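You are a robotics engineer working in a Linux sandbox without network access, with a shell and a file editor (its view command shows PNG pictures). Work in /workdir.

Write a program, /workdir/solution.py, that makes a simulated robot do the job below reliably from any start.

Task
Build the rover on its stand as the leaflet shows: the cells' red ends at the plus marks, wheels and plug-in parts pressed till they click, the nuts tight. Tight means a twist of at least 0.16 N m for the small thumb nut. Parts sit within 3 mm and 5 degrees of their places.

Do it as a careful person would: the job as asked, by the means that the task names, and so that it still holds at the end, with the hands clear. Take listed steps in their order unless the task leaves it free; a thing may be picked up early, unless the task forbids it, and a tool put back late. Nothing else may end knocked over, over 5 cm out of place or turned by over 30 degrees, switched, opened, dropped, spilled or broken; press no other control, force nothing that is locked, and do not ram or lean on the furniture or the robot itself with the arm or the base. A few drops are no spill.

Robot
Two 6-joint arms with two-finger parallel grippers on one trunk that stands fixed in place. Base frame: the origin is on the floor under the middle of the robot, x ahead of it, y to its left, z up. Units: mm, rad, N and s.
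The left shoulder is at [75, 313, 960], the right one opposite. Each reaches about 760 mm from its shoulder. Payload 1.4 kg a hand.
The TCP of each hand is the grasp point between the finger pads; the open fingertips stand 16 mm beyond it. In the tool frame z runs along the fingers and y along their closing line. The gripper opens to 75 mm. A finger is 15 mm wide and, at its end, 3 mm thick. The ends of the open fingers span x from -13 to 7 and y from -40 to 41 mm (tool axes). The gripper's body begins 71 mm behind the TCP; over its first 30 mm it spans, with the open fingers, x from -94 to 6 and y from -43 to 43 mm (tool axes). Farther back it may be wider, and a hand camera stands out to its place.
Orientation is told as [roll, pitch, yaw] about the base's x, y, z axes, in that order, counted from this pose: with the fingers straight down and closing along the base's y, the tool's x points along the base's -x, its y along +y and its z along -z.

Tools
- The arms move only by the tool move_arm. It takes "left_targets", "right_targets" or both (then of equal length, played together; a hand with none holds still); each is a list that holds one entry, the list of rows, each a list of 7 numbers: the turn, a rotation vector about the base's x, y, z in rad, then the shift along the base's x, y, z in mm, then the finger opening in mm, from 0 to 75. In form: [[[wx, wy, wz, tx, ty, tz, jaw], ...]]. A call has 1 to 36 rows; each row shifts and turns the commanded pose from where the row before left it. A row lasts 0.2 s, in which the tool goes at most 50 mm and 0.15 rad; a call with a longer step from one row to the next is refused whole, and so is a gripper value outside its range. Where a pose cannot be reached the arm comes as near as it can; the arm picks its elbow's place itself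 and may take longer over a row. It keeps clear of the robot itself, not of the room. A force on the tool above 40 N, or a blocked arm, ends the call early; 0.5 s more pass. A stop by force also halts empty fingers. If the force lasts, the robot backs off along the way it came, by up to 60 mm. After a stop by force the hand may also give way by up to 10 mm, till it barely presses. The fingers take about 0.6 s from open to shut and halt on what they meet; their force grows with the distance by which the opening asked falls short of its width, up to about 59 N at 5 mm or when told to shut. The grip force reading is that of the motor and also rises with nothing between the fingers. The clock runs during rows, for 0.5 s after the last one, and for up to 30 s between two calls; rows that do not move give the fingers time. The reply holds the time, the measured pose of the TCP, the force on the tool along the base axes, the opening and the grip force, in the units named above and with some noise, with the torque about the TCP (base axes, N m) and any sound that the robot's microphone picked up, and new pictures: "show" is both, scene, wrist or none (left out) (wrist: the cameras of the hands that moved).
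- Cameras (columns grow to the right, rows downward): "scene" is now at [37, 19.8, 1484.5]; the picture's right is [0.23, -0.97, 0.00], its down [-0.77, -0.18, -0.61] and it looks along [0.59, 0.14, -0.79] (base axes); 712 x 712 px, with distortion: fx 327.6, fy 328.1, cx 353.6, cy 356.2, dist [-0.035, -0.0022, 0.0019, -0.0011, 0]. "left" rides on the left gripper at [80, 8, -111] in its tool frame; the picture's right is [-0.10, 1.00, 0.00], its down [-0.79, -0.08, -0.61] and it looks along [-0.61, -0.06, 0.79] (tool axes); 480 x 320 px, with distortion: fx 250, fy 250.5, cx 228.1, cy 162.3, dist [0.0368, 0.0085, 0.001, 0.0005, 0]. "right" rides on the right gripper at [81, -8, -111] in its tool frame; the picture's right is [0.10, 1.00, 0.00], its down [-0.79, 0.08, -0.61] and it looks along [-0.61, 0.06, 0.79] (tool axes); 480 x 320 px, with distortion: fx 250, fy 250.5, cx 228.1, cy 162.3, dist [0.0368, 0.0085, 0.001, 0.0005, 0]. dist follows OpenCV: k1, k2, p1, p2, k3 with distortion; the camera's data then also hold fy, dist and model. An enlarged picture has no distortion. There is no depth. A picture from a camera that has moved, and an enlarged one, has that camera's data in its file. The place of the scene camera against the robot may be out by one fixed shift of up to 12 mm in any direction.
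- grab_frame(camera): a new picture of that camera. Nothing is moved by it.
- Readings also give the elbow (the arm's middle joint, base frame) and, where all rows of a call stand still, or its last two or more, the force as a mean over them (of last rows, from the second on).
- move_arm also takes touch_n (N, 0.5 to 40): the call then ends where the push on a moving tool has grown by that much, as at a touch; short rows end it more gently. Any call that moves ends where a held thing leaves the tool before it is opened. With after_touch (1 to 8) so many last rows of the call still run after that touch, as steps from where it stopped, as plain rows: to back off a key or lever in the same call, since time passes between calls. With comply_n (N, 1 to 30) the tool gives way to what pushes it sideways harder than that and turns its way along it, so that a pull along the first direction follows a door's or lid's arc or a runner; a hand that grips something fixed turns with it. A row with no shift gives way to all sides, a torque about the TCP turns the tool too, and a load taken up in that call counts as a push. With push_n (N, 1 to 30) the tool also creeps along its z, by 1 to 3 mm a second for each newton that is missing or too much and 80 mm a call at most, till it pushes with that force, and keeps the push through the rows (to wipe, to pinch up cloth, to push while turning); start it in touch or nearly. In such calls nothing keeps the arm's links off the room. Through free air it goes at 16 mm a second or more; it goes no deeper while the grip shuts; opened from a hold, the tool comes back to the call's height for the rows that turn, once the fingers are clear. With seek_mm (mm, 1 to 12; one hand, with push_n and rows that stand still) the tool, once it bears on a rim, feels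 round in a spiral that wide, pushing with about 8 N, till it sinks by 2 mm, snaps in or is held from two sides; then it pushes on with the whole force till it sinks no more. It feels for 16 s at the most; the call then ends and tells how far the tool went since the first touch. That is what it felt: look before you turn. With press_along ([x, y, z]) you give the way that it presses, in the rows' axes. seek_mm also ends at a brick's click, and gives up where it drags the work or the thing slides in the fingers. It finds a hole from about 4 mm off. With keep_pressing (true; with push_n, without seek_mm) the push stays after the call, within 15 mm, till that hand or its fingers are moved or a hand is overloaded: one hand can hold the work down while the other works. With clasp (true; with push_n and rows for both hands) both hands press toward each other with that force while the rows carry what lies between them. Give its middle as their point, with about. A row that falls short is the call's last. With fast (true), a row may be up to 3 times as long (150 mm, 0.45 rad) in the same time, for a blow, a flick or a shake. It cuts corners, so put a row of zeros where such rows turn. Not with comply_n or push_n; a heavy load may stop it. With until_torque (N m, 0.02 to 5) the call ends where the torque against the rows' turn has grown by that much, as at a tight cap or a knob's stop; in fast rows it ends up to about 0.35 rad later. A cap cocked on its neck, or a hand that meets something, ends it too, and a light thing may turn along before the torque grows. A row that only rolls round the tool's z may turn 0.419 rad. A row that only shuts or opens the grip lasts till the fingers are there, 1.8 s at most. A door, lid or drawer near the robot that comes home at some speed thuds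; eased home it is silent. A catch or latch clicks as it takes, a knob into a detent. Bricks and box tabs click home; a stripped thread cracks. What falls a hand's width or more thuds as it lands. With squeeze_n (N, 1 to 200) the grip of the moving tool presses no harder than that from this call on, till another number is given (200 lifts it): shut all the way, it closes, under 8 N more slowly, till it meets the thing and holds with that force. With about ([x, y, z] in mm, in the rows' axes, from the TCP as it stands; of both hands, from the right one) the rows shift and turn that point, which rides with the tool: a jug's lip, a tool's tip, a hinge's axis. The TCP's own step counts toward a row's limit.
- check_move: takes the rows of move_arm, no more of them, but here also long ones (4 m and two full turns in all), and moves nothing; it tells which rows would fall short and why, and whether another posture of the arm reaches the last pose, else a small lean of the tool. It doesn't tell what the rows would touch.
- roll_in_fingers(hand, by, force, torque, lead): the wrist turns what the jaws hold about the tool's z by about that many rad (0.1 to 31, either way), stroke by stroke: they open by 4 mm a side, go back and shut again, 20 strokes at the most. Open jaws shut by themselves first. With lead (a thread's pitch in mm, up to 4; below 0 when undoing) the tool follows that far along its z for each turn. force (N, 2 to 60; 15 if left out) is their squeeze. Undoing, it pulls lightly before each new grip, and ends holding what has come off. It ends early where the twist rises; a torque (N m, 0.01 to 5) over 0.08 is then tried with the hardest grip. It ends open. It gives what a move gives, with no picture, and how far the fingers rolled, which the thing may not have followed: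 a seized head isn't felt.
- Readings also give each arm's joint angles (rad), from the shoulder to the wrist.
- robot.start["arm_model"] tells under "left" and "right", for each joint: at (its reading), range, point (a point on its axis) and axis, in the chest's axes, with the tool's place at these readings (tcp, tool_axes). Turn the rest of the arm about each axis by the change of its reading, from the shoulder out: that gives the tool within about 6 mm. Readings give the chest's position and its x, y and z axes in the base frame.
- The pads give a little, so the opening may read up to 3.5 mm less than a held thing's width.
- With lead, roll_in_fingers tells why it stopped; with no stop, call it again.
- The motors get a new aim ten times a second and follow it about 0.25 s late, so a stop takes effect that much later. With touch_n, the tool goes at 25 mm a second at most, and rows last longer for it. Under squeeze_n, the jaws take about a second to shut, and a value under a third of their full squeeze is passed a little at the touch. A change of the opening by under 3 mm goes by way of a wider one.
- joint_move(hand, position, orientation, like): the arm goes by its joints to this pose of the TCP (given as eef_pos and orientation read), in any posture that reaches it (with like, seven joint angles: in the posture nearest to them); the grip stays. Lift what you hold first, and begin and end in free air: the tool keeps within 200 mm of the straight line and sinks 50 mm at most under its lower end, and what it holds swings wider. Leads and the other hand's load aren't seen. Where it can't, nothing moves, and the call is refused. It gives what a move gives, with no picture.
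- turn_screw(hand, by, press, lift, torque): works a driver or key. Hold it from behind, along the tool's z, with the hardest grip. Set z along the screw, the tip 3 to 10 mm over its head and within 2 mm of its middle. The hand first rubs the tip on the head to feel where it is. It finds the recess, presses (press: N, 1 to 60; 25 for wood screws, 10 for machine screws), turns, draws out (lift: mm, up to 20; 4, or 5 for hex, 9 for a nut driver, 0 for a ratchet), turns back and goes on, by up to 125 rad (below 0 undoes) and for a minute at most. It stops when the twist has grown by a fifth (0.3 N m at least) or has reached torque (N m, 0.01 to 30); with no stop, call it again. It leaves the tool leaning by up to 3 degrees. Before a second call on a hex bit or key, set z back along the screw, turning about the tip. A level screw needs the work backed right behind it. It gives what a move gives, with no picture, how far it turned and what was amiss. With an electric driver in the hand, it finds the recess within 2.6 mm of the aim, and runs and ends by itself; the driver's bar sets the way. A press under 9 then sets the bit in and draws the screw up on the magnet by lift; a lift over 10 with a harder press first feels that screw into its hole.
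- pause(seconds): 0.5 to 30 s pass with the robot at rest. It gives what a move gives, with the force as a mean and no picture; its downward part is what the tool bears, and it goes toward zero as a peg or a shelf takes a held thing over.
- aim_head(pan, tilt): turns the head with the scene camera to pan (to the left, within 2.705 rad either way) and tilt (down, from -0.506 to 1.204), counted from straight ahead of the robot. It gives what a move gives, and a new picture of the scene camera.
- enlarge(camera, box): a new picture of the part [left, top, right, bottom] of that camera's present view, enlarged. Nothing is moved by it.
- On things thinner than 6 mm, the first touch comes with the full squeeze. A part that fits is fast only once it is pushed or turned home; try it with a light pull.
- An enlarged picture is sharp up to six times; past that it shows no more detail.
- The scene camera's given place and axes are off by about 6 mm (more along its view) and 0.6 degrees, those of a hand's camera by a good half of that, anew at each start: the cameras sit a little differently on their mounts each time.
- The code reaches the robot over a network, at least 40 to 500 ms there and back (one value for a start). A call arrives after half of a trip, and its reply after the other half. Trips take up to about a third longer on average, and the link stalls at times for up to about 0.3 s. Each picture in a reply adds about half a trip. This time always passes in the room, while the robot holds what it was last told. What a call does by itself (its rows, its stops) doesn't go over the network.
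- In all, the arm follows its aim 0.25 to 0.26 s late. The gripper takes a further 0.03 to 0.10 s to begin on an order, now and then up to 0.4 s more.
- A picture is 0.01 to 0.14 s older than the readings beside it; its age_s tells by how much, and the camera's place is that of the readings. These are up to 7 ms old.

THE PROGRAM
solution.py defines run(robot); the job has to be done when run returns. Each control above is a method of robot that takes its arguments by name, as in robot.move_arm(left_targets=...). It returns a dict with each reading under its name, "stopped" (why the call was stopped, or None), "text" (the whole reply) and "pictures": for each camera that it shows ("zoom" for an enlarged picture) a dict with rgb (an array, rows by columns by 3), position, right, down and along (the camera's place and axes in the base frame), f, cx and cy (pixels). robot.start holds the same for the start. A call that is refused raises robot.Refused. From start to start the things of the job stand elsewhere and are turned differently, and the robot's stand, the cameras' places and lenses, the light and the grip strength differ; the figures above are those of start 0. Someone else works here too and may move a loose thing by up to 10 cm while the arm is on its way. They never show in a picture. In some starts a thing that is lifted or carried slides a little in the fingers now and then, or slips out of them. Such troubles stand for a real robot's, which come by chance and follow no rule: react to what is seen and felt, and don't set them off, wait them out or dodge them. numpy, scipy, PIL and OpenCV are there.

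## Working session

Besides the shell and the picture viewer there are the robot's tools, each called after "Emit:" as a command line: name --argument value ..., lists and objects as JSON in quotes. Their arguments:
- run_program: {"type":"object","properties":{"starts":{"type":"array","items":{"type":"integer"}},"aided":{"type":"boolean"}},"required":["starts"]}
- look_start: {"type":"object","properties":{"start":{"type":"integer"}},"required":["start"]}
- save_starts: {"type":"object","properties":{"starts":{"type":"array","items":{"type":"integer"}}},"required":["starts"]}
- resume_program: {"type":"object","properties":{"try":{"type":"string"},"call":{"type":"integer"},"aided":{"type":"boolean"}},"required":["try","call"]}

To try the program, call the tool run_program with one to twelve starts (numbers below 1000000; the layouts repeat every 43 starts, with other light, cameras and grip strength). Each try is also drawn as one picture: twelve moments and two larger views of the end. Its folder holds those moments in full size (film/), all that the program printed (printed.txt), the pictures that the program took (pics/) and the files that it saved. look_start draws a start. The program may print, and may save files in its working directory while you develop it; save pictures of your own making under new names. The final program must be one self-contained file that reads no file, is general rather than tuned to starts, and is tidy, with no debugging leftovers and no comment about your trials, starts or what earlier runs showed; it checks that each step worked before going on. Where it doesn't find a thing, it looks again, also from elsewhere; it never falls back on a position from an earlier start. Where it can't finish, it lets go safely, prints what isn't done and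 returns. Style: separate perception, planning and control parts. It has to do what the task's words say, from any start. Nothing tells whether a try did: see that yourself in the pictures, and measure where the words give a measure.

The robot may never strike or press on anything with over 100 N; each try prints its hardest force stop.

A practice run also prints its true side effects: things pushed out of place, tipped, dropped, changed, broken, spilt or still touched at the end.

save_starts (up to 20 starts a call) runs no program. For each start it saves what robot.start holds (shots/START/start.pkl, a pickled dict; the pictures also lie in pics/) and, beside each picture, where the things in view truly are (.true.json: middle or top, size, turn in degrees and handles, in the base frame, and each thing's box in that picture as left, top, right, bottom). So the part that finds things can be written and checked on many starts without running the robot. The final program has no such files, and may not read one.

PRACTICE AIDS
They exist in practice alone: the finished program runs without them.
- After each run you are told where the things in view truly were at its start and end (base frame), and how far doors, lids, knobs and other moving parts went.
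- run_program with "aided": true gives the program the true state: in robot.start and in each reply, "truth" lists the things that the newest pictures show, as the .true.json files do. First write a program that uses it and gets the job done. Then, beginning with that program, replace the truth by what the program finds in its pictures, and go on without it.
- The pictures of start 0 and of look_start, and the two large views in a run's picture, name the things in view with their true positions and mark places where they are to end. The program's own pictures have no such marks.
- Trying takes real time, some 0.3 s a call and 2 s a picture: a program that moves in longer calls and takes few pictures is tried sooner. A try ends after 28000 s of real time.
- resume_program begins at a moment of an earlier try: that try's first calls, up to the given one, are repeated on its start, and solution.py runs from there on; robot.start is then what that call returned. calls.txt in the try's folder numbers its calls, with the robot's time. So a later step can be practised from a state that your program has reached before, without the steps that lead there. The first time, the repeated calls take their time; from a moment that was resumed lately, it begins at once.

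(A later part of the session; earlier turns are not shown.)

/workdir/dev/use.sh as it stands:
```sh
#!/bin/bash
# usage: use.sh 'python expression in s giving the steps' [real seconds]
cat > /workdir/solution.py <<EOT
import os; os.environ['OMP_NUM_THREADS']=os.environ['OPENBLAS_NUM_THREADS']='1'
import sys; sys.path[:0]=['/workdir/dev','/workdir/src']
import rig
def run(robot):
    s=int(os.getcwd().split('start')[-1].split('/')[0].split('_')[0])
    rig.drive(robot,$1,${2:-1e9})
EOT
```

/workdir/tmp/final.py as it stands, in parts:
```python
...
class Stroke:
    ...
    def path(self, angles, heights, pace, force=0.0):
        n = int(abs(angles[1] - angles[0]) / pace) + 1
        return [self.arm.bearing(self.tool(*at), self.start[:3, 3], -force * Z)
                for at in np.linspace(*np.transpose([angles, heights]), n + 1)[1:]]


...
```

```bash
cd /workdir && cat src/h_work.py
```

```text
from g_plan import *


# ======================================================================
# Control: taking, placing, pressing and screwing
# ======================================================================

class Hands:
    """Carries out the planner's moves, one arm at a time, and checks each by sight, feel or sound."""

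    SQUEEZE, TRIES = 40, 4
    NUT_REST, PITCH = 5.2, 0.8

    def __init__(self, eyes, planner):
        self.eyes, self.planner, self.bench, self.busy = eyes, planner, eyes.bench, None

    def use(self, arm):
        """Give the bench to one arm, or to none."""
        if self.busy not in (None, arm):
            self.travel(self.busy, parking(self.busy))
        self.busy = arm

    def travel(self, arm, joints):
        arm.move(route(arm, joints, Terrain(self.bench, [arm.load])))

    def hover(self, arm, tool, rise):
        self.travel(arm, arm.calibration.joints(above(arm, tool, Terrain(self.bench, [arm.load]), rise)))

    def withdraw(self, arm):
        """Draw the hand up till it stands clear."""
        out = shifted(arm.pose, 20 * (way_out if arm.load is None else way_up)(arm.pose))
        arm.follow(arm.line(out, 5) + arm.line(above(arm, out, Terrain(self.bench, [arm.load]), 0), 15, out))

    def calibrate(self, arm):
        """Learn where the camera sits on the hand and how the joints err."""
        self.use(arm)
        doubt = spread(0.35, 3)
        for joints, opening in self.planner.practice_postures(arm):
            arm.jaw = opening
            arm.follow(route(arm, joints, Terrain(self.bench)), rest=1)
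            if opening > 40:
                doubt = self.eyes.find_mount(arm, doubt)
            self.eyes.look(arm)

    def check_reach(self, arm, tool, way):
        """Shun a pose if the robot's own body may be in the way there or on the way in."""
        tool = shifted(tool, -4 * X)
        if not arm.can_reach([shifted(tool, way + 25 * Z), shifted(tool, way), tool]):
            arm.shunned.append((tool, 8.0))
            raise Trouble("the robot's body is in the way")

    def visit(self, carry):
        """Bring the open hand over the part that it is to take, and see how that lies."""
        arm, tool = carry.arm, carry.start @ carry.grasp
        self.use(arm)
        self.check_reach(arm, tool, 25 * way_out(tool))
        self.check_reach(arm, carry.goal @ carry.grasp, (carry.part.kind.depth + 6) * carry.entry)
        carry.part.pose, arm.jaw = carry.start, carry.opening
        self.hover(arm, shifted(tool, 25 * way_out(tool)), 10)
        self.eyes.locate(arm, carry.part)

    def straddle(self, arm, part, grasp, see):
        """Lower the open fingers round a part; see is the way to look at it from close by."""
        tool = part.pose @ grasp
        out = way_out(tool)
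        rise = 4 + np.max((apply(part.pose, part.shape.points) - apply(tool, 16 * Z)) @ out)
        arm.go(shifted(tool, rise * out), 8)
        see(arm, part)
        if not is_near(part.pose @ grasp, tool, 8, 15):
            raise Trouble(f"the {part.kind.name} has been moved")
        tool = part.pose @ grasp
        arm.settle(shifted(tool, rise * out), out, 1.5)
        arm.go(tool, 4, free=False)
        note("down", difference(arm.pose, tool))
        if not is_near(arm.pose, tool, 5.5, 3):
            arm.shunned.append((tool, 1.0))
            raise Trouble(f"the fingers do not get round the {part.kind.name}")
        arm.take_stock()
        arm.settle(tool, 0 * out, 1.4, 2)

    def take(self, carry):
        arm, part = carry.arm, carry.part
        self.straddle(arm, part, carry.grasp, self.eyes.locate)
        before = arm.pose
        arm.grip(0, self.SQUEEZE, rest=2)
        note("shut", arm.width, carry.width, difference(arm.pose, part.pose @ carry.grasp), difference(arm.pose, before))
        if not -3.5 < arm.width - carry.width < 2.5:
            arm.shunned.append((before, 1.0))
            arm.grip(carry.opening, rest=1)
            part.rough = True
            raise Trouble(f"the fingers have not shut on the {part.kind.name} as they should")
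        closing = arm.pose[:3, 1]
        part.pose = shifted(part.pose, closing * (closing @ (arm.pose @ inverse(carry.grasp) - part.pose)[:3, 3]))
        self.eyes.see_grasped(arm, part)
        if carry.engaged:
            carry.goal = turned_like(part.kind, carry.goal, part.pose)
        else:
            self.lift(carry)

    def lift(self, carry):
        """Lift a part out of its place; if the arm sags too much, the fingers have caught something else along with it."""
        arm, before = carry.arm, carry.arm.pose
        self.withdraw(arm)
        sag = (arm.calibration.tool(arm.target) - arm.pose)[2, 3]
        note("lifted", sag)
        if sag > (25 if carry.part.kind is MOTOR else 17):
            arm.shunned.append((before, 2.0))
            arm.load, carry.part.rough = None, True
            arm.go(before, 3, rest=1, free=False)
            arm.grip(carry.opening, rest=1)
            raise Trouble(f"the {carry.part.kind.name} does not come free")

    def check_load(self, arm):
        if not self.eyes.see_load(arm):
            raise Trouble(f"the {arm.name} hand's camera does not make out the {arm.load.kind.name} or the bench")

    def deliver(self, carry):
        """Bring the held part into its seat; if it is not bound there or does not go in, rest it on the bench."""
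        arm = carry.arm
        if carry.seat:
            if any(self.try_seat(carry, attempt) for attempt in range(self.TRIES)):
                return self.release(carry)
            arm.shunned.append((carry.goal @ carry.grasp, 1.5))
        if (carry.seat or not self.planner.adjust(carry)) and not self.planner.set_down(carry):
            raise Trouble(f"no place is found for the {carry.part.kind.name}")
        self.hover(arm, carry.tool(10), 5)
        self.eyes.see_load(arm)
        arm.go(carry.tool(5), 6)
        arm.settle(carry.tool(5), Z, 2)
        arm.go(carry.tool(-3), 2, rest=1, free=False)
        self.release(carry)

    def approach(self, carry):
        """Bring the held part before its seat; tell whether it still sits in the fingers as planned."""
        arm, kind, hold = carry.arm, carry.part.kind, carry.arm.hold
        if not self.planner.adjust(carry):
            return False
        if kind is NUT:
            self.planner.first_turn(carry)
        self.hover(arm, carry.tool(kind.depth + 6), 5)
        self.check_load(arm)
        if not is_near(arm.hold, hold, 3, 4):
            return False
        arm.go(carry.tool(kind.depth + 4), 6)
        self.check_load(arm)
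        arm.settle(carry.tool(kind.depth + 3), carry.entry, 0.7)
        note("ready", difference(arm.pose, carry.tool(kind.depth + 3)))
        return True

    def try_seat(self, carry, attempt):
        """Tell whether the held part has gone into its seat; if not, it is drawn back."""
        arm, kind, entered = carry.arm, carry.part.kind, carry.engaged
        if not (entered or self.approach(carry)):
            return False
        arm.sounds, carry.engaged = [], True
        if kind is NUT:
            if self.start_nut(carry, 2 + 0.6 * attempt):
                return True
        elif entered or self.enter(carry, 3.5 + 0.7 * attempt):
            if self.press_home(carry) if kind.push else self.slide_home(carry):
                return True
        if carry.way_left() < (8 if kind is NUT else kind.depth - 2) and self.is_fast(carry):
            self.press(carry, kind.push + 2)
            return True
        print(f"The {kind.name} has not gone in.")
        arm.go(carry.tool(kind.depth + 6), 4)
        carry.engaged = False
        self.withdraw(arm)
        return False

    def is_fast(self, carry):
        """Tell whether the part stands up to a short pull; a longer one would lift the chassis off its stand."""
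        arm, way = carry.arm, max(carry.way_left(), 0)
        for pull in (7, 15) if way > 1.5 else (7,):
            arm.go(carry.tool(way + pull), 2, rest=1, free=False)
            if self.eyes.look(arm).sure and carry.way_left() > way + 2:
                return False
        note("FAST", way, carry.way_left())
        return True

    def lean(self, carry, way):
        """Bring the part to some way short of its goal and let it bear lightly on whatever stops it."""
        arm, force = carry.arm, carry.gentle_force()
        arm.move(arm.line(carry.tool(way), 2) + [carry.bearing(way, force * k / 3) for k in (1, 2, 3)], rest=1, free=False)
        note("probe", force, difference(arm.pose, carry.tool(0)), carry.part.kind.depth)

    def feel(self, carry, way, radius):
        """Rub the part round in a spiral while it bears lightly on whatever stops it; the aim allows for where it has strayed."""
        force, twist, middle = carry.gentle_force(), 0.015 * (carry.part.kind is DECK), np.clip(-0.7 * carry.aside(), -2, 2)
        spiral = [carry.bearing(way, force, middle + radius * (k + 4) / 28 * np.array([np.cos(k * np.pi / 4), np.sin(k * np.pi / 4)]),
                                twist * np.sin(k / 2)) for k in range(25)]
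        carry.arm.move(spiral + [carry.bearing(way, force, middle), carry.bearing(way, force)], rest=1, free=False)
        note("felt", difference(carry.arm.pose, carry.tool(0)))

    def enter(self, carry, radius):
        """Find the mouth of the seat; tell whether the part is in it, unless the seat is too shallow to tell."""
        depth = carry.part.kind.depth
        self.lean(carry, depth - 2)
        if carry.way_left() > depth - 4.5:
            self.feel(carry, depth - 2, radius)
        return carry.way_left() < depth - 4.5 or depth < 8 and carry.part.kind.push > 0

    def slide_home(self, carry):
        """Lower a part that needs no push; tell whether it is home or, being a spacer, will drop the rest of the way."""
        arm = carry.arm
        drop, aside = (10, 5.5) if carry.part.kind is SPACER else (0, 2.5)
        arm.go(carry.tool(-3), 3, rest=1, free=False)
        for again in (True, False):
            self.eyes.see_load(arm)
            note("seen", difference(arm.pose @ arm.hold, carry.goal))
            if is_near(arm.pose @ arm.hold, shifted(carry.goal, np.clip(carry.way_left(), 0, drop) * carry.entry), aside, 3.5):
                return True
            if not again or length(carry.aside()) > 7:
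                return False
            self.feel(carry, -2, 2)
            arm.go(carry.tool(-2), 3, free=False)

    def press(self, carry, force):
        """Push the part straight toward its seat with some force; tell whether it has clicked."""
        arm, way = carry.arm, max(carry.way_left(), 0)
        rising = [carry.bearing(way * (1 - share), force * share) for share in np.linspace(0.2, 1, 9)]
        arm.follow(rising + rising[-1:] * 3 + [carry.bearing(0, force * share) for share in (0.6, 0.3, 0.1, 0)], free=False)
        note("pushed", force, difference(arm.pose, carry.tool(0)))
        return [s for s in arm.sounds if s in ("snap", "pop")][-1:] == ["snap"]

    def press_home(self, carry):
        """Press ever harder till the part clicks; if it is all but home, the fingertips may be what holds it up."""
        rises = [1.5, 2.0] if carry.entry[2] > 0.9 else []
        for more in (0, 4, 8, 11):
            if more and rises and carry.way_left() < 4:
                self.grip_higher(carry, rises.pop())
            elif more:
                self.feel(carry, carry.way_left() - 2, 3.5)
            if self.press(carry, carry.part.kind.push + more):
                return True
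        return False

    def grip_higher(self, carry, rise):
        """Shift the fingers up on a part that stands in its seat."""
        arm, before = carry.arm, carry.arm.pose
        arm.load, hold = None, arm.hold
        arm.grip(carry.release, rest=1)
        arm.settle(shifted(before, (rise + 0.4) * Z), 0 * Z, 0.8, 3)
        arm.grip(0, self.SQUEEZE, rest=2)
        arm.load, arm.hold = carry.part, inverse(shifted(before, Z * (arm.pose - before)[2, 3])) @ before @ hold
        note("regrip", difference(arm.pose, before), arm.width)

    def start_nut(self, carry, radius):
        """Set the nut on its post and give it a first turn."""
        arm, way, angle = carry.arm, self.NUT_REST - 1, carry.turn
        self.lean(carry, way)
        self.feel(carry, way, radius)
        turns = np.linspace(0, -angle, int(angle / 0.14) + 2)[1:]
        arm.move([carry.bearing(way, carry.gentle_force(), spin=a) for a in turns] + [carry.bearing(way, 0, spin=-angle)], free=False)
        carry.goal = nudged(carry.goal, np.r_[-angle * Z, 0 * Z])
        self.eyes.see_load(arm)
        note("seen", difference(arm.pose @ arm.hold, carry.goal))
        return is_near(spun_like(NUT, arm.pose @ arm.hold, carry.goal), shifted(carry.goal, (self.NUT_REST - 0.6) * Z), 2.2, 6)

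    def release(self, carry):
        arm, part = carry.arm, carry.part
        screwed = part.kind is NUT and carry.seat is not None
        part.pose, part.seat, part.level, arm.load = shifted(carry.goal, screwed * self.NUT_REST * Z), carry.seat, True, None
        arm.sounds = []
        arm.grip(carry.release, rest=1)
        self.withdraw(arm)
        seen = self.eyes.see_left(arm, part)
        if part.seat and part.kind is WHEEL and not seen:
            self.level_wheel(carry)
        if "pop" in arm.sounds or not (seen or screwed or part.seat and part.kind.push):
            part.seat, part.rough = None, True
            raise Trouble(f"the {part.kind.name} has not stayed where it was put")

    def level_wheel(self, carry):
        """Draw a mounted wheel gently outward, so that its motor drops back if it has ridden up in its bay."""
        arm = carry.arm
        arm.go(shifted(carry.tool(0), 30 * Z), 8)
        arm.settle(shifted(carry.tool(0), 30 * Z), Z, 1.5)
        arm.go(carry.tool(0), 4, free=False)
        arm.grip(0, 15, rest=2)
        arm.move([carry.bearing(0, -force) for force in (1, 2, 3, 3, 2, 1, 0)], rest=1, free=False)
        arm.grip(carry.release, rest=1)
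        self.withdraw(arm)
        note("levelled", self.eyes.see_left(arm, carry.part))

    def put_back(self, carry):
        """Rest whatever the fingers hold, by feel alone, where it was taken."""
        arm, tool = carry.arm, carry.start @ carry.grasp
        try:
            self.withdraw(arm)
            self.hover(arm, tool, 30)
        except (Trouble, Slip):
            tool = shifted(arm.pose, (self.bench.level - arm.pose[2, 3]) * Z)
        arm.load = None
        arm.follow(arm.line(shifted(tool, -5 * Z), 4), free=False, touch_n=5)
        arm.grip(arm.width + 10, rest=1)

    def recover(self, carry):
        """Leave the busy hand empty and clear of the bench; a part that may have entered its seat is let go there."""
        arm = self.busy
        if arm is None:
            return
        if arm.load is not None and carry.engaged:
            arm.load.pose, arm.load.rough, arm.load = shifted(carry.goal, max(carry.way_left(), 0) * carry.entry), True, None
            arm.grip(carry.release, rest=1)
        elif arm.load is not None:
            part, arm.load = arm.load, None
            arm.grip(0, self.SQUEEZE, rest=3)
            if arm.width > 3:
                arm.load, arm.held_width = part, arm.width
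                self.put_back(carry)
            self.bench.lose(part)
        elif arm.jaw == 0 and arm.width > 1:
            arm.grip(arm.width + 9, rest=1)
        if Terrain(self.bench).headroom(apply(arm.pose, carried_points(arm))) < 15:
            self.withdraw(arm)

    def tighten(self, nut):
        """Turn a nut down, stroke by stroke, till it twice stands up to a firm twist."""
        stroke = self.planner.stroke(nut)
        arm, turned, stops = stroke.arm, 0.0, 0
        note("stroke", arm.name, stroke.cost, np.degrees(stroke.angle), np.degrees(np.arccos(-stroke.tool(0, 0)[2, 2])))
        self.use(arm)
        nut.pose, arm.jaw = shifted(stroke.start, stroke.height(nut) * Z), stroke.OPENING
        self.hover(arm, stroke.tool(0, 25), 0)
        self.eyes.see_nut(arm, nut)
        self.straddle(arm, nut, stroke.grasp, self.eyes.see_nut)
        nearly_down = stroke.height(nut) < 2.5
        for count in itertools.count(1):
            firm = nearly_down or stops > 0 or stroke.height(nut) < 0.4 or turned > 18 * np.pi
            push = 0 if stroke.height(nut) < 3.5 else 1.5 if turned < 4 * np.pi else 4
            angle, stopped = self.turn_nut(stroke, nut, firm, push)
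            turned, stops = turned + angle, stops + 1 if stopped else 0
            if stops == 3 or turned > 24 * np.pi:
                break
            if count % 4 == 0:
                self.eyes.see_nut(arm, nut)
            arm.settle(stroke.tool(0, stroke.height(nut)), 0 * Z, 2.5, 2)
        self.withdraw(arm)
        self.eyes.see_nut(arm, nut)
        if stops < 3 or stroke.height(nut) > 1.8:
            arm.shunned.append((stroke.tool(0, 0), 1.5))
            raise Trouble("the nut has not come down tight")

    def turn_nut(self, stroke, nut, firm, push):
        """One stroke there and back; returns the angle turned and whether the twist has stopped it."""
        arm, height = stroke.arm, stroke.height(nut)
        angle, pace, squeeze, torque = (min(stroke.angle, 1.2), 0.04, 45, 0.3) if firm else (stroke.angle, 0.14, 20, 0.2)
        lower = max(height - self.PITCH * angle / (2 * np.pi), 0)
        path = stroke.path((0, angle), (height, lower), pace, push) + [arm.calibration.joints(stroke.tool(angle, lower))]
        arm.jaw = 0
        stopped = not arm.follow(path, pause=1, free=False, squeeze_n=squeeze, until_torque=torque)
        reached = -difference(arm.pose, stroke.tool(0, height))[2]
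        note("turned", firm, arm.width, np.degrees(reached), difference(arm.pose, stroke.tool(reached, lower)), stroke.drift)
        if arm.width < 15:
            self.withdraw(arm)
            arm.grip(stroke.OPENING, rest=1)
            if not self.eyes.see_nut(arm, nut):
                self.bench.lose(nut)
            raise Trouble("the fingers have lost the nut")
        if stopped and "torque" not in arm.halt:
            arm.shunned.append((stroke.tool(reached, 0), 1.5))
            raise Trouble(f"the hand was stopped at the nut: {arm.halt}")
        if not stopped and not firm:
            stroke.drift[:2] += 0.4 * difference(arm.pose, stroke.tool(reached, lower))[3:5]
        nut.pose, arm.jaw = shifted(stroke.start, (height if stopped else lower) * Z), stroke.OPENING
        arm.move(stroke.path((reached, 0), (stroke.height(nut),) * 2, 0.14), pause=1, squeeze_n=200)
        return reached, stopped


# ======================================================================
# The job
# ======================================================================

class Builder:
    """Goes through the leaflet's steps, and tries again when one has not worked."""

    ATTEMPTS = 18

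    def __init__(self, robot):
        self.arms = [Arm(robot, "left"), Arm(robot, "right")]
        for arm in self.arms:
            arm.follow(arm.sweep(parking(arm)))
        self.eyes = Eyes(robot)
        self.bench = self.eyes.bench
        self.planner = Planner(self.bench, self.arms)
        self.hands = Hands(self.eyes, self.planner)
        self.mishaps = (Trouble, Slip, robot.Refused, np.linalg.LinAlgError)
        self.carry = None

    def prepare(self):
        for arm in reversed(self.arms):
            self.hands.calibrate(arm)
        self.scan(self.bench.chassis.pose[:3, 3] + 100 * X)

    def look_down_on(self, place):
        """Bring a hand's camera over a place; returns its arm, or None if neither gets there."""
        lookout = self.planner.lookout(place)
        if lookout is not None:
            arm, tool = lookout
            self.hands.use(arm)
            arm.jaw = WIDEST_JAW
            with contextlib.suppress(Trouble):
                self.hands.travel(arm, arm.calibration.joints(tool))
                return arm
        return None

    def scan(self, near, kind=None):
        """Look over the bench with the hands' cameras till it lacks no part, or none of one kind."""
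        for place in self.planner.scan_places(near):
            if not any(kind in (None, k) for k in self.bench.lacking()):
                return
            arm = self.look_down_on(place)
            if arm is not None:
                self.eyes.scan(arm)

    def find(self, kind):
        """Look for the parts of some kind that have got lost; one at least has to be known."""
        if kind not in self.bench.lacking():
            return
        near = self.carry.part.middle if self.carry else self.bench.chassis.pose[:3, 3]
        self.bench.suspects = []
        self.hands.use(None)
        self.eyes.review()
        self.scan(near, kind)
        for part in sorted(self.bench.suspects, key=lambda p: -p.merit):
            if part.kind is kind and not self.bench.loose(kind):
                self.bench.parts.append(part)
                with contextlib.suppress(Trouble):
                    self.inspect(part)
        if not self.bench.loose(kind):
            self.bench.refuted = []
            raise Trouble(f"the {kind.name} is nowhere to be seen")

    def inspect(self, part):
        """Look at a loose part from near, as if for the first time."""
        part.rough, arm = True, self.look_down_on(part.middle)
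        if arm is None:
            self.bench.lose(part)
        else:
            self.eyes.locate(arm, part)

    def reconsider(self, seat):
        """Look again at the loose parts that belong in a seat or seem to lie in its way."""
        place = (self.bench.chassis.pose @ seat.pose)[:3, 3]
        for part in list(self.bench.parts):
            if part.seat is None and (part.kind is seat.kind or part.rough and length(part.middle - place) < 120):
                self.inspect(part)

    def bring(self, seat):
        """Carry a part to a seat, or one stage nearer to it."""
        self.find(seat.kind)
        try:
            carry = self.carry = self.planner.next_carry(seat)
        except Trouble:
            self.reconsider(seat)
            raise
        note("carry", seat.name, carry)
        self.hands.visit(carry)
        way = self.planner.way_in(carry.part, seat)
        carry.engaged = carry.seat is not None and np.isfinite(way)
        if not seat.kind.push and way < (np.inf if seat.kind is NUT else 2):
            carry.part.seat = seat
        elif self.planner.confirm(carry):
            self.hands.take(carry)
            self.hands.deliver(carry)
        else:
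            carry.arm.shunned.append((carry.start @ carry.grasp, 0.4))

    def mount(self, seat):
        """Tell whether a step has been done."""
        for _ in range(self.ATTEMPTS):
            try:
                if self.bench.mounted(seat) is None:
                    self.bring(seat)
                if self.bench.mounted(seat) is not None:
                    if seat.kind is NUT:
                        self.hands.tighten(self.bench.mounted(seat))
                    return True
            except self.mishaps as mishap:
                print(f"{seat.name}: {mishap}")
                if self.carry:
                    self.carry.shun(0.5)
                with contextlib.suppress(*self.mishaps):
                    self.hands.recover(self.carry)
        return False

    def stand_clear(self):
        for _ in range(3):
            with contextlib.suppress(*self.mishaps):
                self.hands.recover(self.carry)
                return self.hands.use(None)
            self.hands.withdraw(self.hands.busy)


def run(robot):
    left = list(STEPS)
    try:
        builder = Builder(robot)
        builder.prepare()
        while left and builder.mount(left[0]):
            left.pop(0)
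        builder.stand_clear()
    except Trouble as trouble:
        print(f"Stopped: {trouble}.")
    print("Not done: " + ", ".join(seat.name for seat in left) + "." if left else "The rover is built.")
```

```bash
cd /workdir && cat src/f_eyes.py; cat dev/rig.py
```

```text
from e_arm import *


# ======================================================================
# Perception: looking with the hands' cameras
# ======================================================================

def spun_like(kind, at, like):
    """The pose of a part, spun about its axis if it is round, so that it comes nearest to another pose."""
    if kind.axis is None:
        return at
    tilt = Rotation.align_vectors([at[:3, :3] @ kind.axis], [like[:3, :3] @ kind.axis])[0].as_matrix()
    return pose(at[:3, 3], tilt @ like[:3, :3])


def turned_like(kind, at, like):
    """Of the poses in which a part fills the same space, the one that is nearest to another pose."""
    return min((spun_like(kind, at @ pose(axes=twin), like) for twin in kind.twins), key=lambda T: length(difference(T, like)[:3]))


def is_near(at, goal, way, degrees):
    miss = difference(at, goal)
    return length(miss[3:]) < way and length(miss[:3]) < np.radians(degrees)


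def hand_bodies(arm, frame, riding, weight=0):
    """The fingers and the palm; frame is the tool's pose."""
    return [Body(FINGERS[s], frame @ pose((0, s * arm.width / 2, 0)), riding=riding, weight=weight)
            for s in (1, -1)] + [Body(PALM, frame, riding=riding, weight=0)]


class Sight:
    """What a hand's camera shows now, with an enlargement round one part. It also teaches the arm where it is."""

    def __init__(self, arm, bench, part, loosenings):
        self.arm, self.bench, self.part = arm, bench, part
        if arm.load is not None:
            arm.load.pose = arm.pose @ arm.hold
        self.views = [self.picture(arm.robot.grab_frame(camera=arm.name), arm.name)]
        if part is not None:
            self.enlarge(part)
        arm.calibration.arrive(arm.q)
        self.hand = hand_bodies(arm, inverse(arm.mount), True)
        self.sure = self.place_camera(loosenings)
        self.camera = arm.pose @ arm.mount

    def picture(self, reply, name):
        self.arm.read(reply)
        return View(reply["pictures"][name])

    def enlarge(self, part):
        seen = apply(inverse(self.arm.pose @ self.arm.mount) @ part.pose, part.shape.points)
        pixels, size = self.views[0].pixels(seen), self.views[0].size
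        span = size * np.clip(np.max((np.ptp(pixels, axis=0) + 50) / size), 0.33, 0.6)
        corner = np.clip((pixels.min(axis=0) + pixels.max(axis=0) - span) / 2, 0, size - span)
        reply = self.arm.robot.enlarge(camera=self.arm.name, box=[int(v) for v in (*corner, *(corner + span))])
        self.views[1:] = [self.picture(reply, "zoom")]

    def place_camera(self, loosenings):
        """Fit the camera to the known things, within ever wider bounds; tell whether they bear it out."""
        arm, bench = self.arm, self.bench
        guess, doubt = arm.pose @ arm.mount, arm.calibration.doubt
        bodies = [Body(b.shape, b.pose, weight=b.weight) for b in bench.fixtures()] + self.hand
        bodies += [Body(p.shape, p.pose, weight=0 if p is self.part or p.rough else 0.5) for p in bench.parts if p is not arm.load]
        if arm.load is not None:
            bodies.append(Body(arm.load.shape, inverse(arm.mount) @ arm.hold, riding=True, weight=0))
        for times in loosenings:
            arm.calibration.loosen(times)
            expected = arm.calibration.spread(arm.q, guess[:3, 3])
            reach = 1.8 * self.views[0].f * np.sqrt(np.trace(expected[:3, :3]) + np.trace(expected[3:, 3:]) / 200 ** 2)
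            coarse = Fit(self.views[:1], guess, expected, bodies)
            coarse.slide(np.clip(reach, 10, 50)).refine((24, 16, 16, 12, 6) if reach > 50 else (16, 12, 6) if reach > 16 else (8, 4))
            fit = Fit(self.views, guess, expected, bodies)
            fit.eye.pose = coarse.camera
            fit.refine((5, 3, 2))
            if fit.eye.support > 0.45 + 0.01 * times and fit.eye.count > 40 + 15 * times:
                note("  look", arm.name[0], difference(fit.camera, guess), fit.eye.support, fit.eye.count, times or "")
                arm.calibration.learn(arm.q, arm.mount, fit.camera, fit.eye.doubt)
                return True
        note("  look FAILED", arm.name[0], difference(fit.camera, guess), fit.eye.support, fit.eye.count)
        arm.calibration.doubt = doubt
        return False

    def fit(self, at, freedom, reaches=(8, 4)):
        """The part's body, fitted from a pose within some freedom."""
        kind = self.part.kind
        body = Body(kind.shape, at, freedom)
        bodies = [body] + hiding(self.bench.bodies([self.part]), apply(at, kind.middle), 120) + self.hand
        fit = Fit(self.views, self.camera, None, bodies)
        Fit(self.views[:1], self.camera, None, bodies).refine(reaches)
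        fit.refine((6, 4, 3, 2))
        body.pose = spun_like(kind, body.pose, at)
        return body

    def either_way_up(self, nut):
        """The better reading of a nut's body; from above, one that lies collar up also shows all the edges of an upright one."""
        over = self.fit(nut.pose @ pose(axes=rot_x(np.pi)), nut.spread)
        return max(nut, over, key=lambda b: b.support + 0.1 * (b.pose[2, 2] < 0 and b.support > 0.7))

    def search(self):
        """A search in this view, for which the part in question is not on the bench."""
        bench = copy.copy(self.bench)
        bench.parts = [p for p in bench.parts if p is not self.part]
        return Search(self.views[0], self.camera, bench, self.hand)


class Eyes:
    """Keeps the bench, the held parts and the arms' calibrations up to date."""

    BACKDROP = Shape([box(-3000, 3000, -3000, 3000, 1000, 1001, (125, 120, 100), plain=True, shiny=True)])

    def __init__(self, robot):
        self.survey = Survey(robot)
        self.bench, view = self.survey.run()
        Search(view, self.survey.camera, self.bench).complete()

    def review(self):
        """Go over the bench again with the head's camera."""
        view = self.survey.again(self.bench)
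        Search(view, self.survey.camera, self.bench).complete()

    def look(self, arm, part=None):
        """A sight; if the camera cannot be placed in it, a second one for which the arm has been given time to come to rest."""
        sight = Sight(arm, self.bench, part, (0, 5))
        if sight.sure:
            return sight
        arm.read(arm.robot.pause(seconds=1))
        return Sight(arm, self.bench, part, (0, 12))

    def scan(self, arm):
        """Look with a hand's camera for the parts that the bench lacks."""
        sight = self.look(arm)
        if sight.sure:
            Search(sight.views[0], sight.camera, self.bench, sight.hand).complete()

    def find_mount(self, arm, doubt):
        """Tell from the fingers where the camera sits on the hand; returns the doubt that is left."""
        view = View(arm.robot.grab_frame(camera=arm.name)["pictures"][arm.name])
        bodies = hand_bodies(arm, np.eye(4), False, 1) + [Body(self.BACKDROP, arm.mount, weight=0)]
        fit = Fit([view], arm.mount, doubt, bodies).refine((20, 12, 6, 3))
        if fit.eye.support < 0.5:
            return doubt
        arm.mount = fit.camera
        return 2 * fit.eye.doubt

    def locate(self, arm, part):
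        """Note how a loose part lies, searching round its last place if need be."""
        sight = self.look(arm, part)
        readings = [(sight.fit(part.pose, part.freedom), part.level)]
        if part.rough or readings[0][0].support < 0.6:
            others = sight.search().candidates(part.kind, lambda place: length((place - part.middle)[:2]) < 140)[:5]
            if others and length(others[0].middle - part.middle) > 12:
                sight.enlarge(others[0])
            readings += [(sight.fit(p.pose, p.freedom), p.level) for p in others]
        body, level = max(readings, key=lambda r: r[0].support + 0.06 * r[1] + 0.03 * (r is readings[0]))
        if part.kind is NUT and abs(body.pose[2, 2]) > 0.9:
            body = sight.either_way_up(body)
        note("locate", part.kind.name, difference(body.pose, part.pose), level, [round(r[0].support, 2) for r in readings], body.count)
        if body.support < (0.3 if not part.rough or part.merit > Part.SURE else 0.7 if 0 < part.merit < Part.LIKELY else 0.5):
            if body.count < 25 and not part.rough:
                arm.shunned.append((arm.pose, 2.0))
                part.rough = True
                raise Trouble(f"the {part.kind.name} is hidden from the {arm.name} hand's camera")
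            self.bench.lose(part)
            raise Trouble(f"the {part.kind.name} is not where it was")
        part.pose, part.level, part.rough, part.merit = turned_like(part.kind, body.pose, part.pose), level, False, 0.0
        sunk = self.bench.floors(part.middle, 0)[0] - apply(part.pose, part.shape.points)[:, 2].min()
        part.pose = shifted(part.pose, sunk * (0 < sunk < 1.5) * Z)

    def see_grasped(self, arm, part):
        """Note how a part sits in the fingers that have just shut on it."""
        freedom = spread((1.5, 1.5, 2), 1.5) if part.level else spread(4, 1.5)
        body = self.look(arm, part).fit(part.pose, freedom)
        note("grasped", difference(body.pose, part.pose), body.support, body.count)
        if body.support > 0.3:
            part.pose = body.pose
        arm.load, arm.hold, arm.held_width = part, inverse(arm.pose) @ part.pose, arm.width

    def see_load(self, arm):
        """Note where the hand and its load are, which may have slid or swung between the pads; tell whether both are made out."""
        sight = self.look(arm, arm.load)
        if not sight.sure:
            return False
        at = arm.pose @ arm.hold
        ray, freedom = unit((at - sight.camera)[:3, 3]), spread(0.6, 0.35)
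        if arm.load.kind is SPACER and ray[2] > -0.7:
            freedom[3:, 3:] += 1.5 ** 2 * np.outer(ray, ray)
        body = sight.fit(at, freedom)
        change = difference(body.pose, at)
        moved = length(change[3:]) > 0.7 or length(change[:3]) > 0.025
        if moved or body.support < 0.6:
            pinch, freedom = apply(arm.pose, PINCH_POINT), spread((1.5, 8, 1.5), (3, 0.4, 3), arm.pose)
            swings = [pose(pinch, turn(arm.pose[:3, 1] * a)) @ pose(-pinch) for a in (0, -0.25, 0.25)[:1 if body.support > 0.6 else 3]]
            slid = max((sight.fit(swing @ at, freedom, (16, 8, 4)) for swing in swings), key=lambda b: b.support)
            note("  slid?", change, body.support, difference(slid.pose, at), slid.support)
            if slid.support > body.support + (-0.02 if moved else 0.08):
                body = slid
        note("hold", difference(inverse(arm.pose) @ body.pose, arm.hold), body.support, body.count)
        if body.support < 0.3 and body.count > 30:
            return False
        arm.load.pose, arm.hold = body.pose, inverse(arm.pose) @ body.pose
        return True

    def see_left(self, arm, part):
        """Tell whether a part lies where the hand has left it, and a spacer round its post rather than beside that."""
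        sight = self.look(arm, part)
        body = sight.fit(part.pose, spread(1.5, (1, 1, 0.5)))
        note("left", difference(body.pose, part.pose), body.support, body.count)
        if part.kind is SPACER and part.seat:
            for angle in np.arange(6) * np.pi / 3:
                beside = sight.fit(shifted(part.pose, rot_z(angle) @ X * 9.3), spread(1.5, (2, 2, 0.5)))
                if beside.support > body.support and length((beside.pose - part.pose)[:3, 3]) > 6:
                    body = beside
        there = body.support > 0.35 and is_near(body.pose, part.pose, 2.8, 4.5)
        if not there and body.support > 0.6 and not part.kind.push:
            part.pose = body.pose
        return there

    def see_nut(self, arm, nut):
        """Note how high a nut stands on its post; tell whether it may be there."""
        body = self.look(arm, nut).fit(nut.pose, spread((1, 1, 0), (0.3, 0.3, 1.5)))
        note("nut", difference(body.pose, self.bench.chassis.pose @ nut.seat.pose)[3:], body.support)
        if body.support > 0.4:
            nut.pose = shifted(nut.pose, Z * (body.pose - nut.pose)[2, 3])
        return body.support > 0.5 or body.count < 30
"""Development harness: call log and data for offline overlays."""
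import sys,os,pickle,time,re,builtins,traceback
from h_work import *
import h_work, f_eyes
class TimeUp(BaseException): pass
class Logged:
    limit=1e9
    def __init__(s,robot): s.r=robot; s.start=robot.start; s.Refused=robot.Refused; s.n=0; s.t=0; s.pic=3
    def __getattr__(s,name):
        f=getattr(s.r,name)
        def call(**k):
            if time.time()-T0>s.limit: raise TimeUp()
            r=f(**k); s.n+=1; s.t=r.get('t',s.t); s.pic+=len(r.get('pictures') or ())
            if name in('move_arm','pause'):
                a='left' if 'left_targets' in k else 'right'; rows=np.array(k.get(a+'_targets',[[[0]*7]])[0])
                TRACE.write(f"{s.n} t{s.t} {a[0]} rows {len(rows)} sum {np.round(rows[:,:6].sum(0),2).tolist()} jaw {rows[-1,6]:.0f} pos {r.get(a+'_eef_pos')} ori {r.get(a+'_orientation')} F {r.get(a+'_wrist_force')} w {r.get(a+'_gripper_width')}\n"); TRACE.flush()
            known=r'^(t|stops so far|\w+ joints allow a turn.*|left_\S+|right_\S+|left_joint angles|right_joint angles|left_mean force|right_mean force|chest position|chest axes|head pan, tilt):'
            extra=[l for l in r['text'].split('\n') if l.strip() and not re.match(known,l) and 'every row is in reach' not in l] if name not in('grab_frame','enlarge','aim_head') else []
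            t=' | '.join(extra).replace('the force on the tool changed by as much as was asked; the commanded pose now lies on the row\'s line, as far along as the tool got','touch').replace('; the commanded pose is now the measured one','')
            if extra or r.get('stopped'): LOG.write(f"   [{s.n} {name} {({a:b for a,b in k.items() if 'targets' not in a and a not in('show','squeeze_n')}) or ''}] {t[:400]}\n"); LOG.flush()
            return r
        return call
def fmt(x):
    if isinstance(x,Carry):
        c=x; a,b=c.start@c.grasp,c.goal@c.grasp; d=lambda T:(int(np.degrees(np.arccos(min(1,-T[2,2])))),int(np.degrees(np.arcsin(T[2,1]))),int(np.degrees(np.arcsin(-T[2,:3]@c.arm.mount[:3,2]))),round(float(c.arm.margin(c.arm.calibration.joints(T))),2))
        return f"{c.arm.name} cost {c.cost:.1f} w{c.width:.0f} +{c.opening-c.width:.0f} +{c.release-c.width:.0f} {d(a)} {d(b)} from {c.start[:3,3].round()}"+('' if c.seat else f' -> {c.goal[:3,3].round()}')
    if isinstance(x,np.ndarray):
        if x.shape==(6,): return '<'+' '.join(f'{v:.1f}' for v in np.degrees(x[:3]))+' | '+' '.join(f'{v:.1f}' for v in x[3:])+'>'
        return '['+' '.join(f'{v:.1f}' for v in x.ravel())+']'
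    if isinstance(x,list): return '['+' '.join(map(fmt,x))+']'
    return f'{x:.2f}' if isinstance(x,(float,np.floating)) else str(x)
ROBOT=None; LOG=None; T0=time.time()
def note(*a): LOG.write(f'{ROBOT.n} '+' '.join(map(fmt,a))+'\n'); LOG.flush()
def stamp(label): note('===',label,'t',int(ROBOT.t),'cpu',int(time.process_time()),'real',int(time.time()-T0))
def state(bench):
    return dict(chassis=bench.chassis.pose,front=bench.front,trays=[([t.shape for t in TRAYS].index(b.shape),b.pose) for b in bench.trays],
                obstacles=[b.shape.solids[0].points for b in bench.obstacles],parts=[(p.kind.name,p.pose,p.seat and p.seat.name,p.level,p.rough) for p in bench.parts])
def install(robot):
    global ROBOT,LOG,TRACE
    TRACE=open('trace.txt','w')
    ROBOT=Logged(robot); LOG=open('log.txt','w'); data=open('looks.pkl','wb')
    for m in list(sys.modules.values()):
        if getattr(m,'__file__',None) and m.__file__.startswith('/workdir/src'): m.note=note; m.print=lambda *a: note('!!',*a)
    def dump(**k): pickle.dump(dict(n=ROBOT.n,pic=ROBOT.pic,**k),data); data.flush()
    place,fit,plan=Sight.place_camera,Sight.fit,Planner.next_carry
    def place_camera(self,*a):
        arm=self.arm; before=dict(guess=arm.pose@arm.mount,expected=arm.calibration.spread(arm.q,(arm.pose@arm.mount)[:3,3]))
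        ok=place(self,*a)
        dump(what='look',arm=arm.name,q=arm.q,ok=ok,mount=arm.mount,width=arm.width,camera=arm.pose@arm.mount,views=len(self.views),bench=state(self.bench),
             part=self.bench.parts.index(self.part) if self.part in self.bench.parts else None,hold=arm.hold if arm.load is not None else None,**before)
        return ok
    def logged_fit(self,at,*a,**k):
        b=fit(self,at,*a,**k); dump(what='fit',start=at,pose=b.pose,support=b.support,count=b.count); return b
    def next_carry(self,seat):
        dump(what='plan',seat=seat.name,bench=state(self.bench),arms=[(a.q,a.mount,a.calibration.state,a.shunned) for a in self.arms]); return plan(self,seat)
    Sight.place_camera,Sight.fit,Planner.next_carry=place_camera,logged_fit,next_carry
    return ROBOT
def drive(robot,steps,upto=1e9):
    robot=install(robot); robot.limit=upto
    try:
        b=Builder(robot); stamp('surveyed'); b.prepare(); stamp('prepared'); failed=0
        for k in steps:
            try: ok=b.mount(STEPS[k])
            except Exception:
                ok=False; LOG.write(traceback.format_exc()); print(traceback.format_exc()[-300:]); b.hands.recover(b.carry)
            stamp(STEPS[k].name+(' OK' if ok else ' FAILED'))
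            if not ok: print('failed',STEPS[k].name); failed+=1
            if failed: break
        b.stand_clear(); stamp('end')
    except TimeUp: stamp('time up')
    except Exception: LOG.write(traceback.format_exc()); print(traceback.format_exc()[-600:])
```

```bash
cd /workdir && dev/use.sh 'range(18)' 8400 && cat solution.py && python3 -c "
import sys; sys.path[:0]=['dev','src']
import rig; print('ok')" && cp -r src tmp/src_023
```

```text
import os; os.environ['OMP_NUM_THREADS']=os.environ['OPENBLAS_NUM_THREADS']='1'
import sys; sys.path[:0]=['/workdir/dev','/workdir/src']
import rig
def run(robot):
    s=int(os.getcwd().split('start')[-1].split('/')[0].split('_')[0])
    rig.drive(robot,range(18),8400)
ok
```

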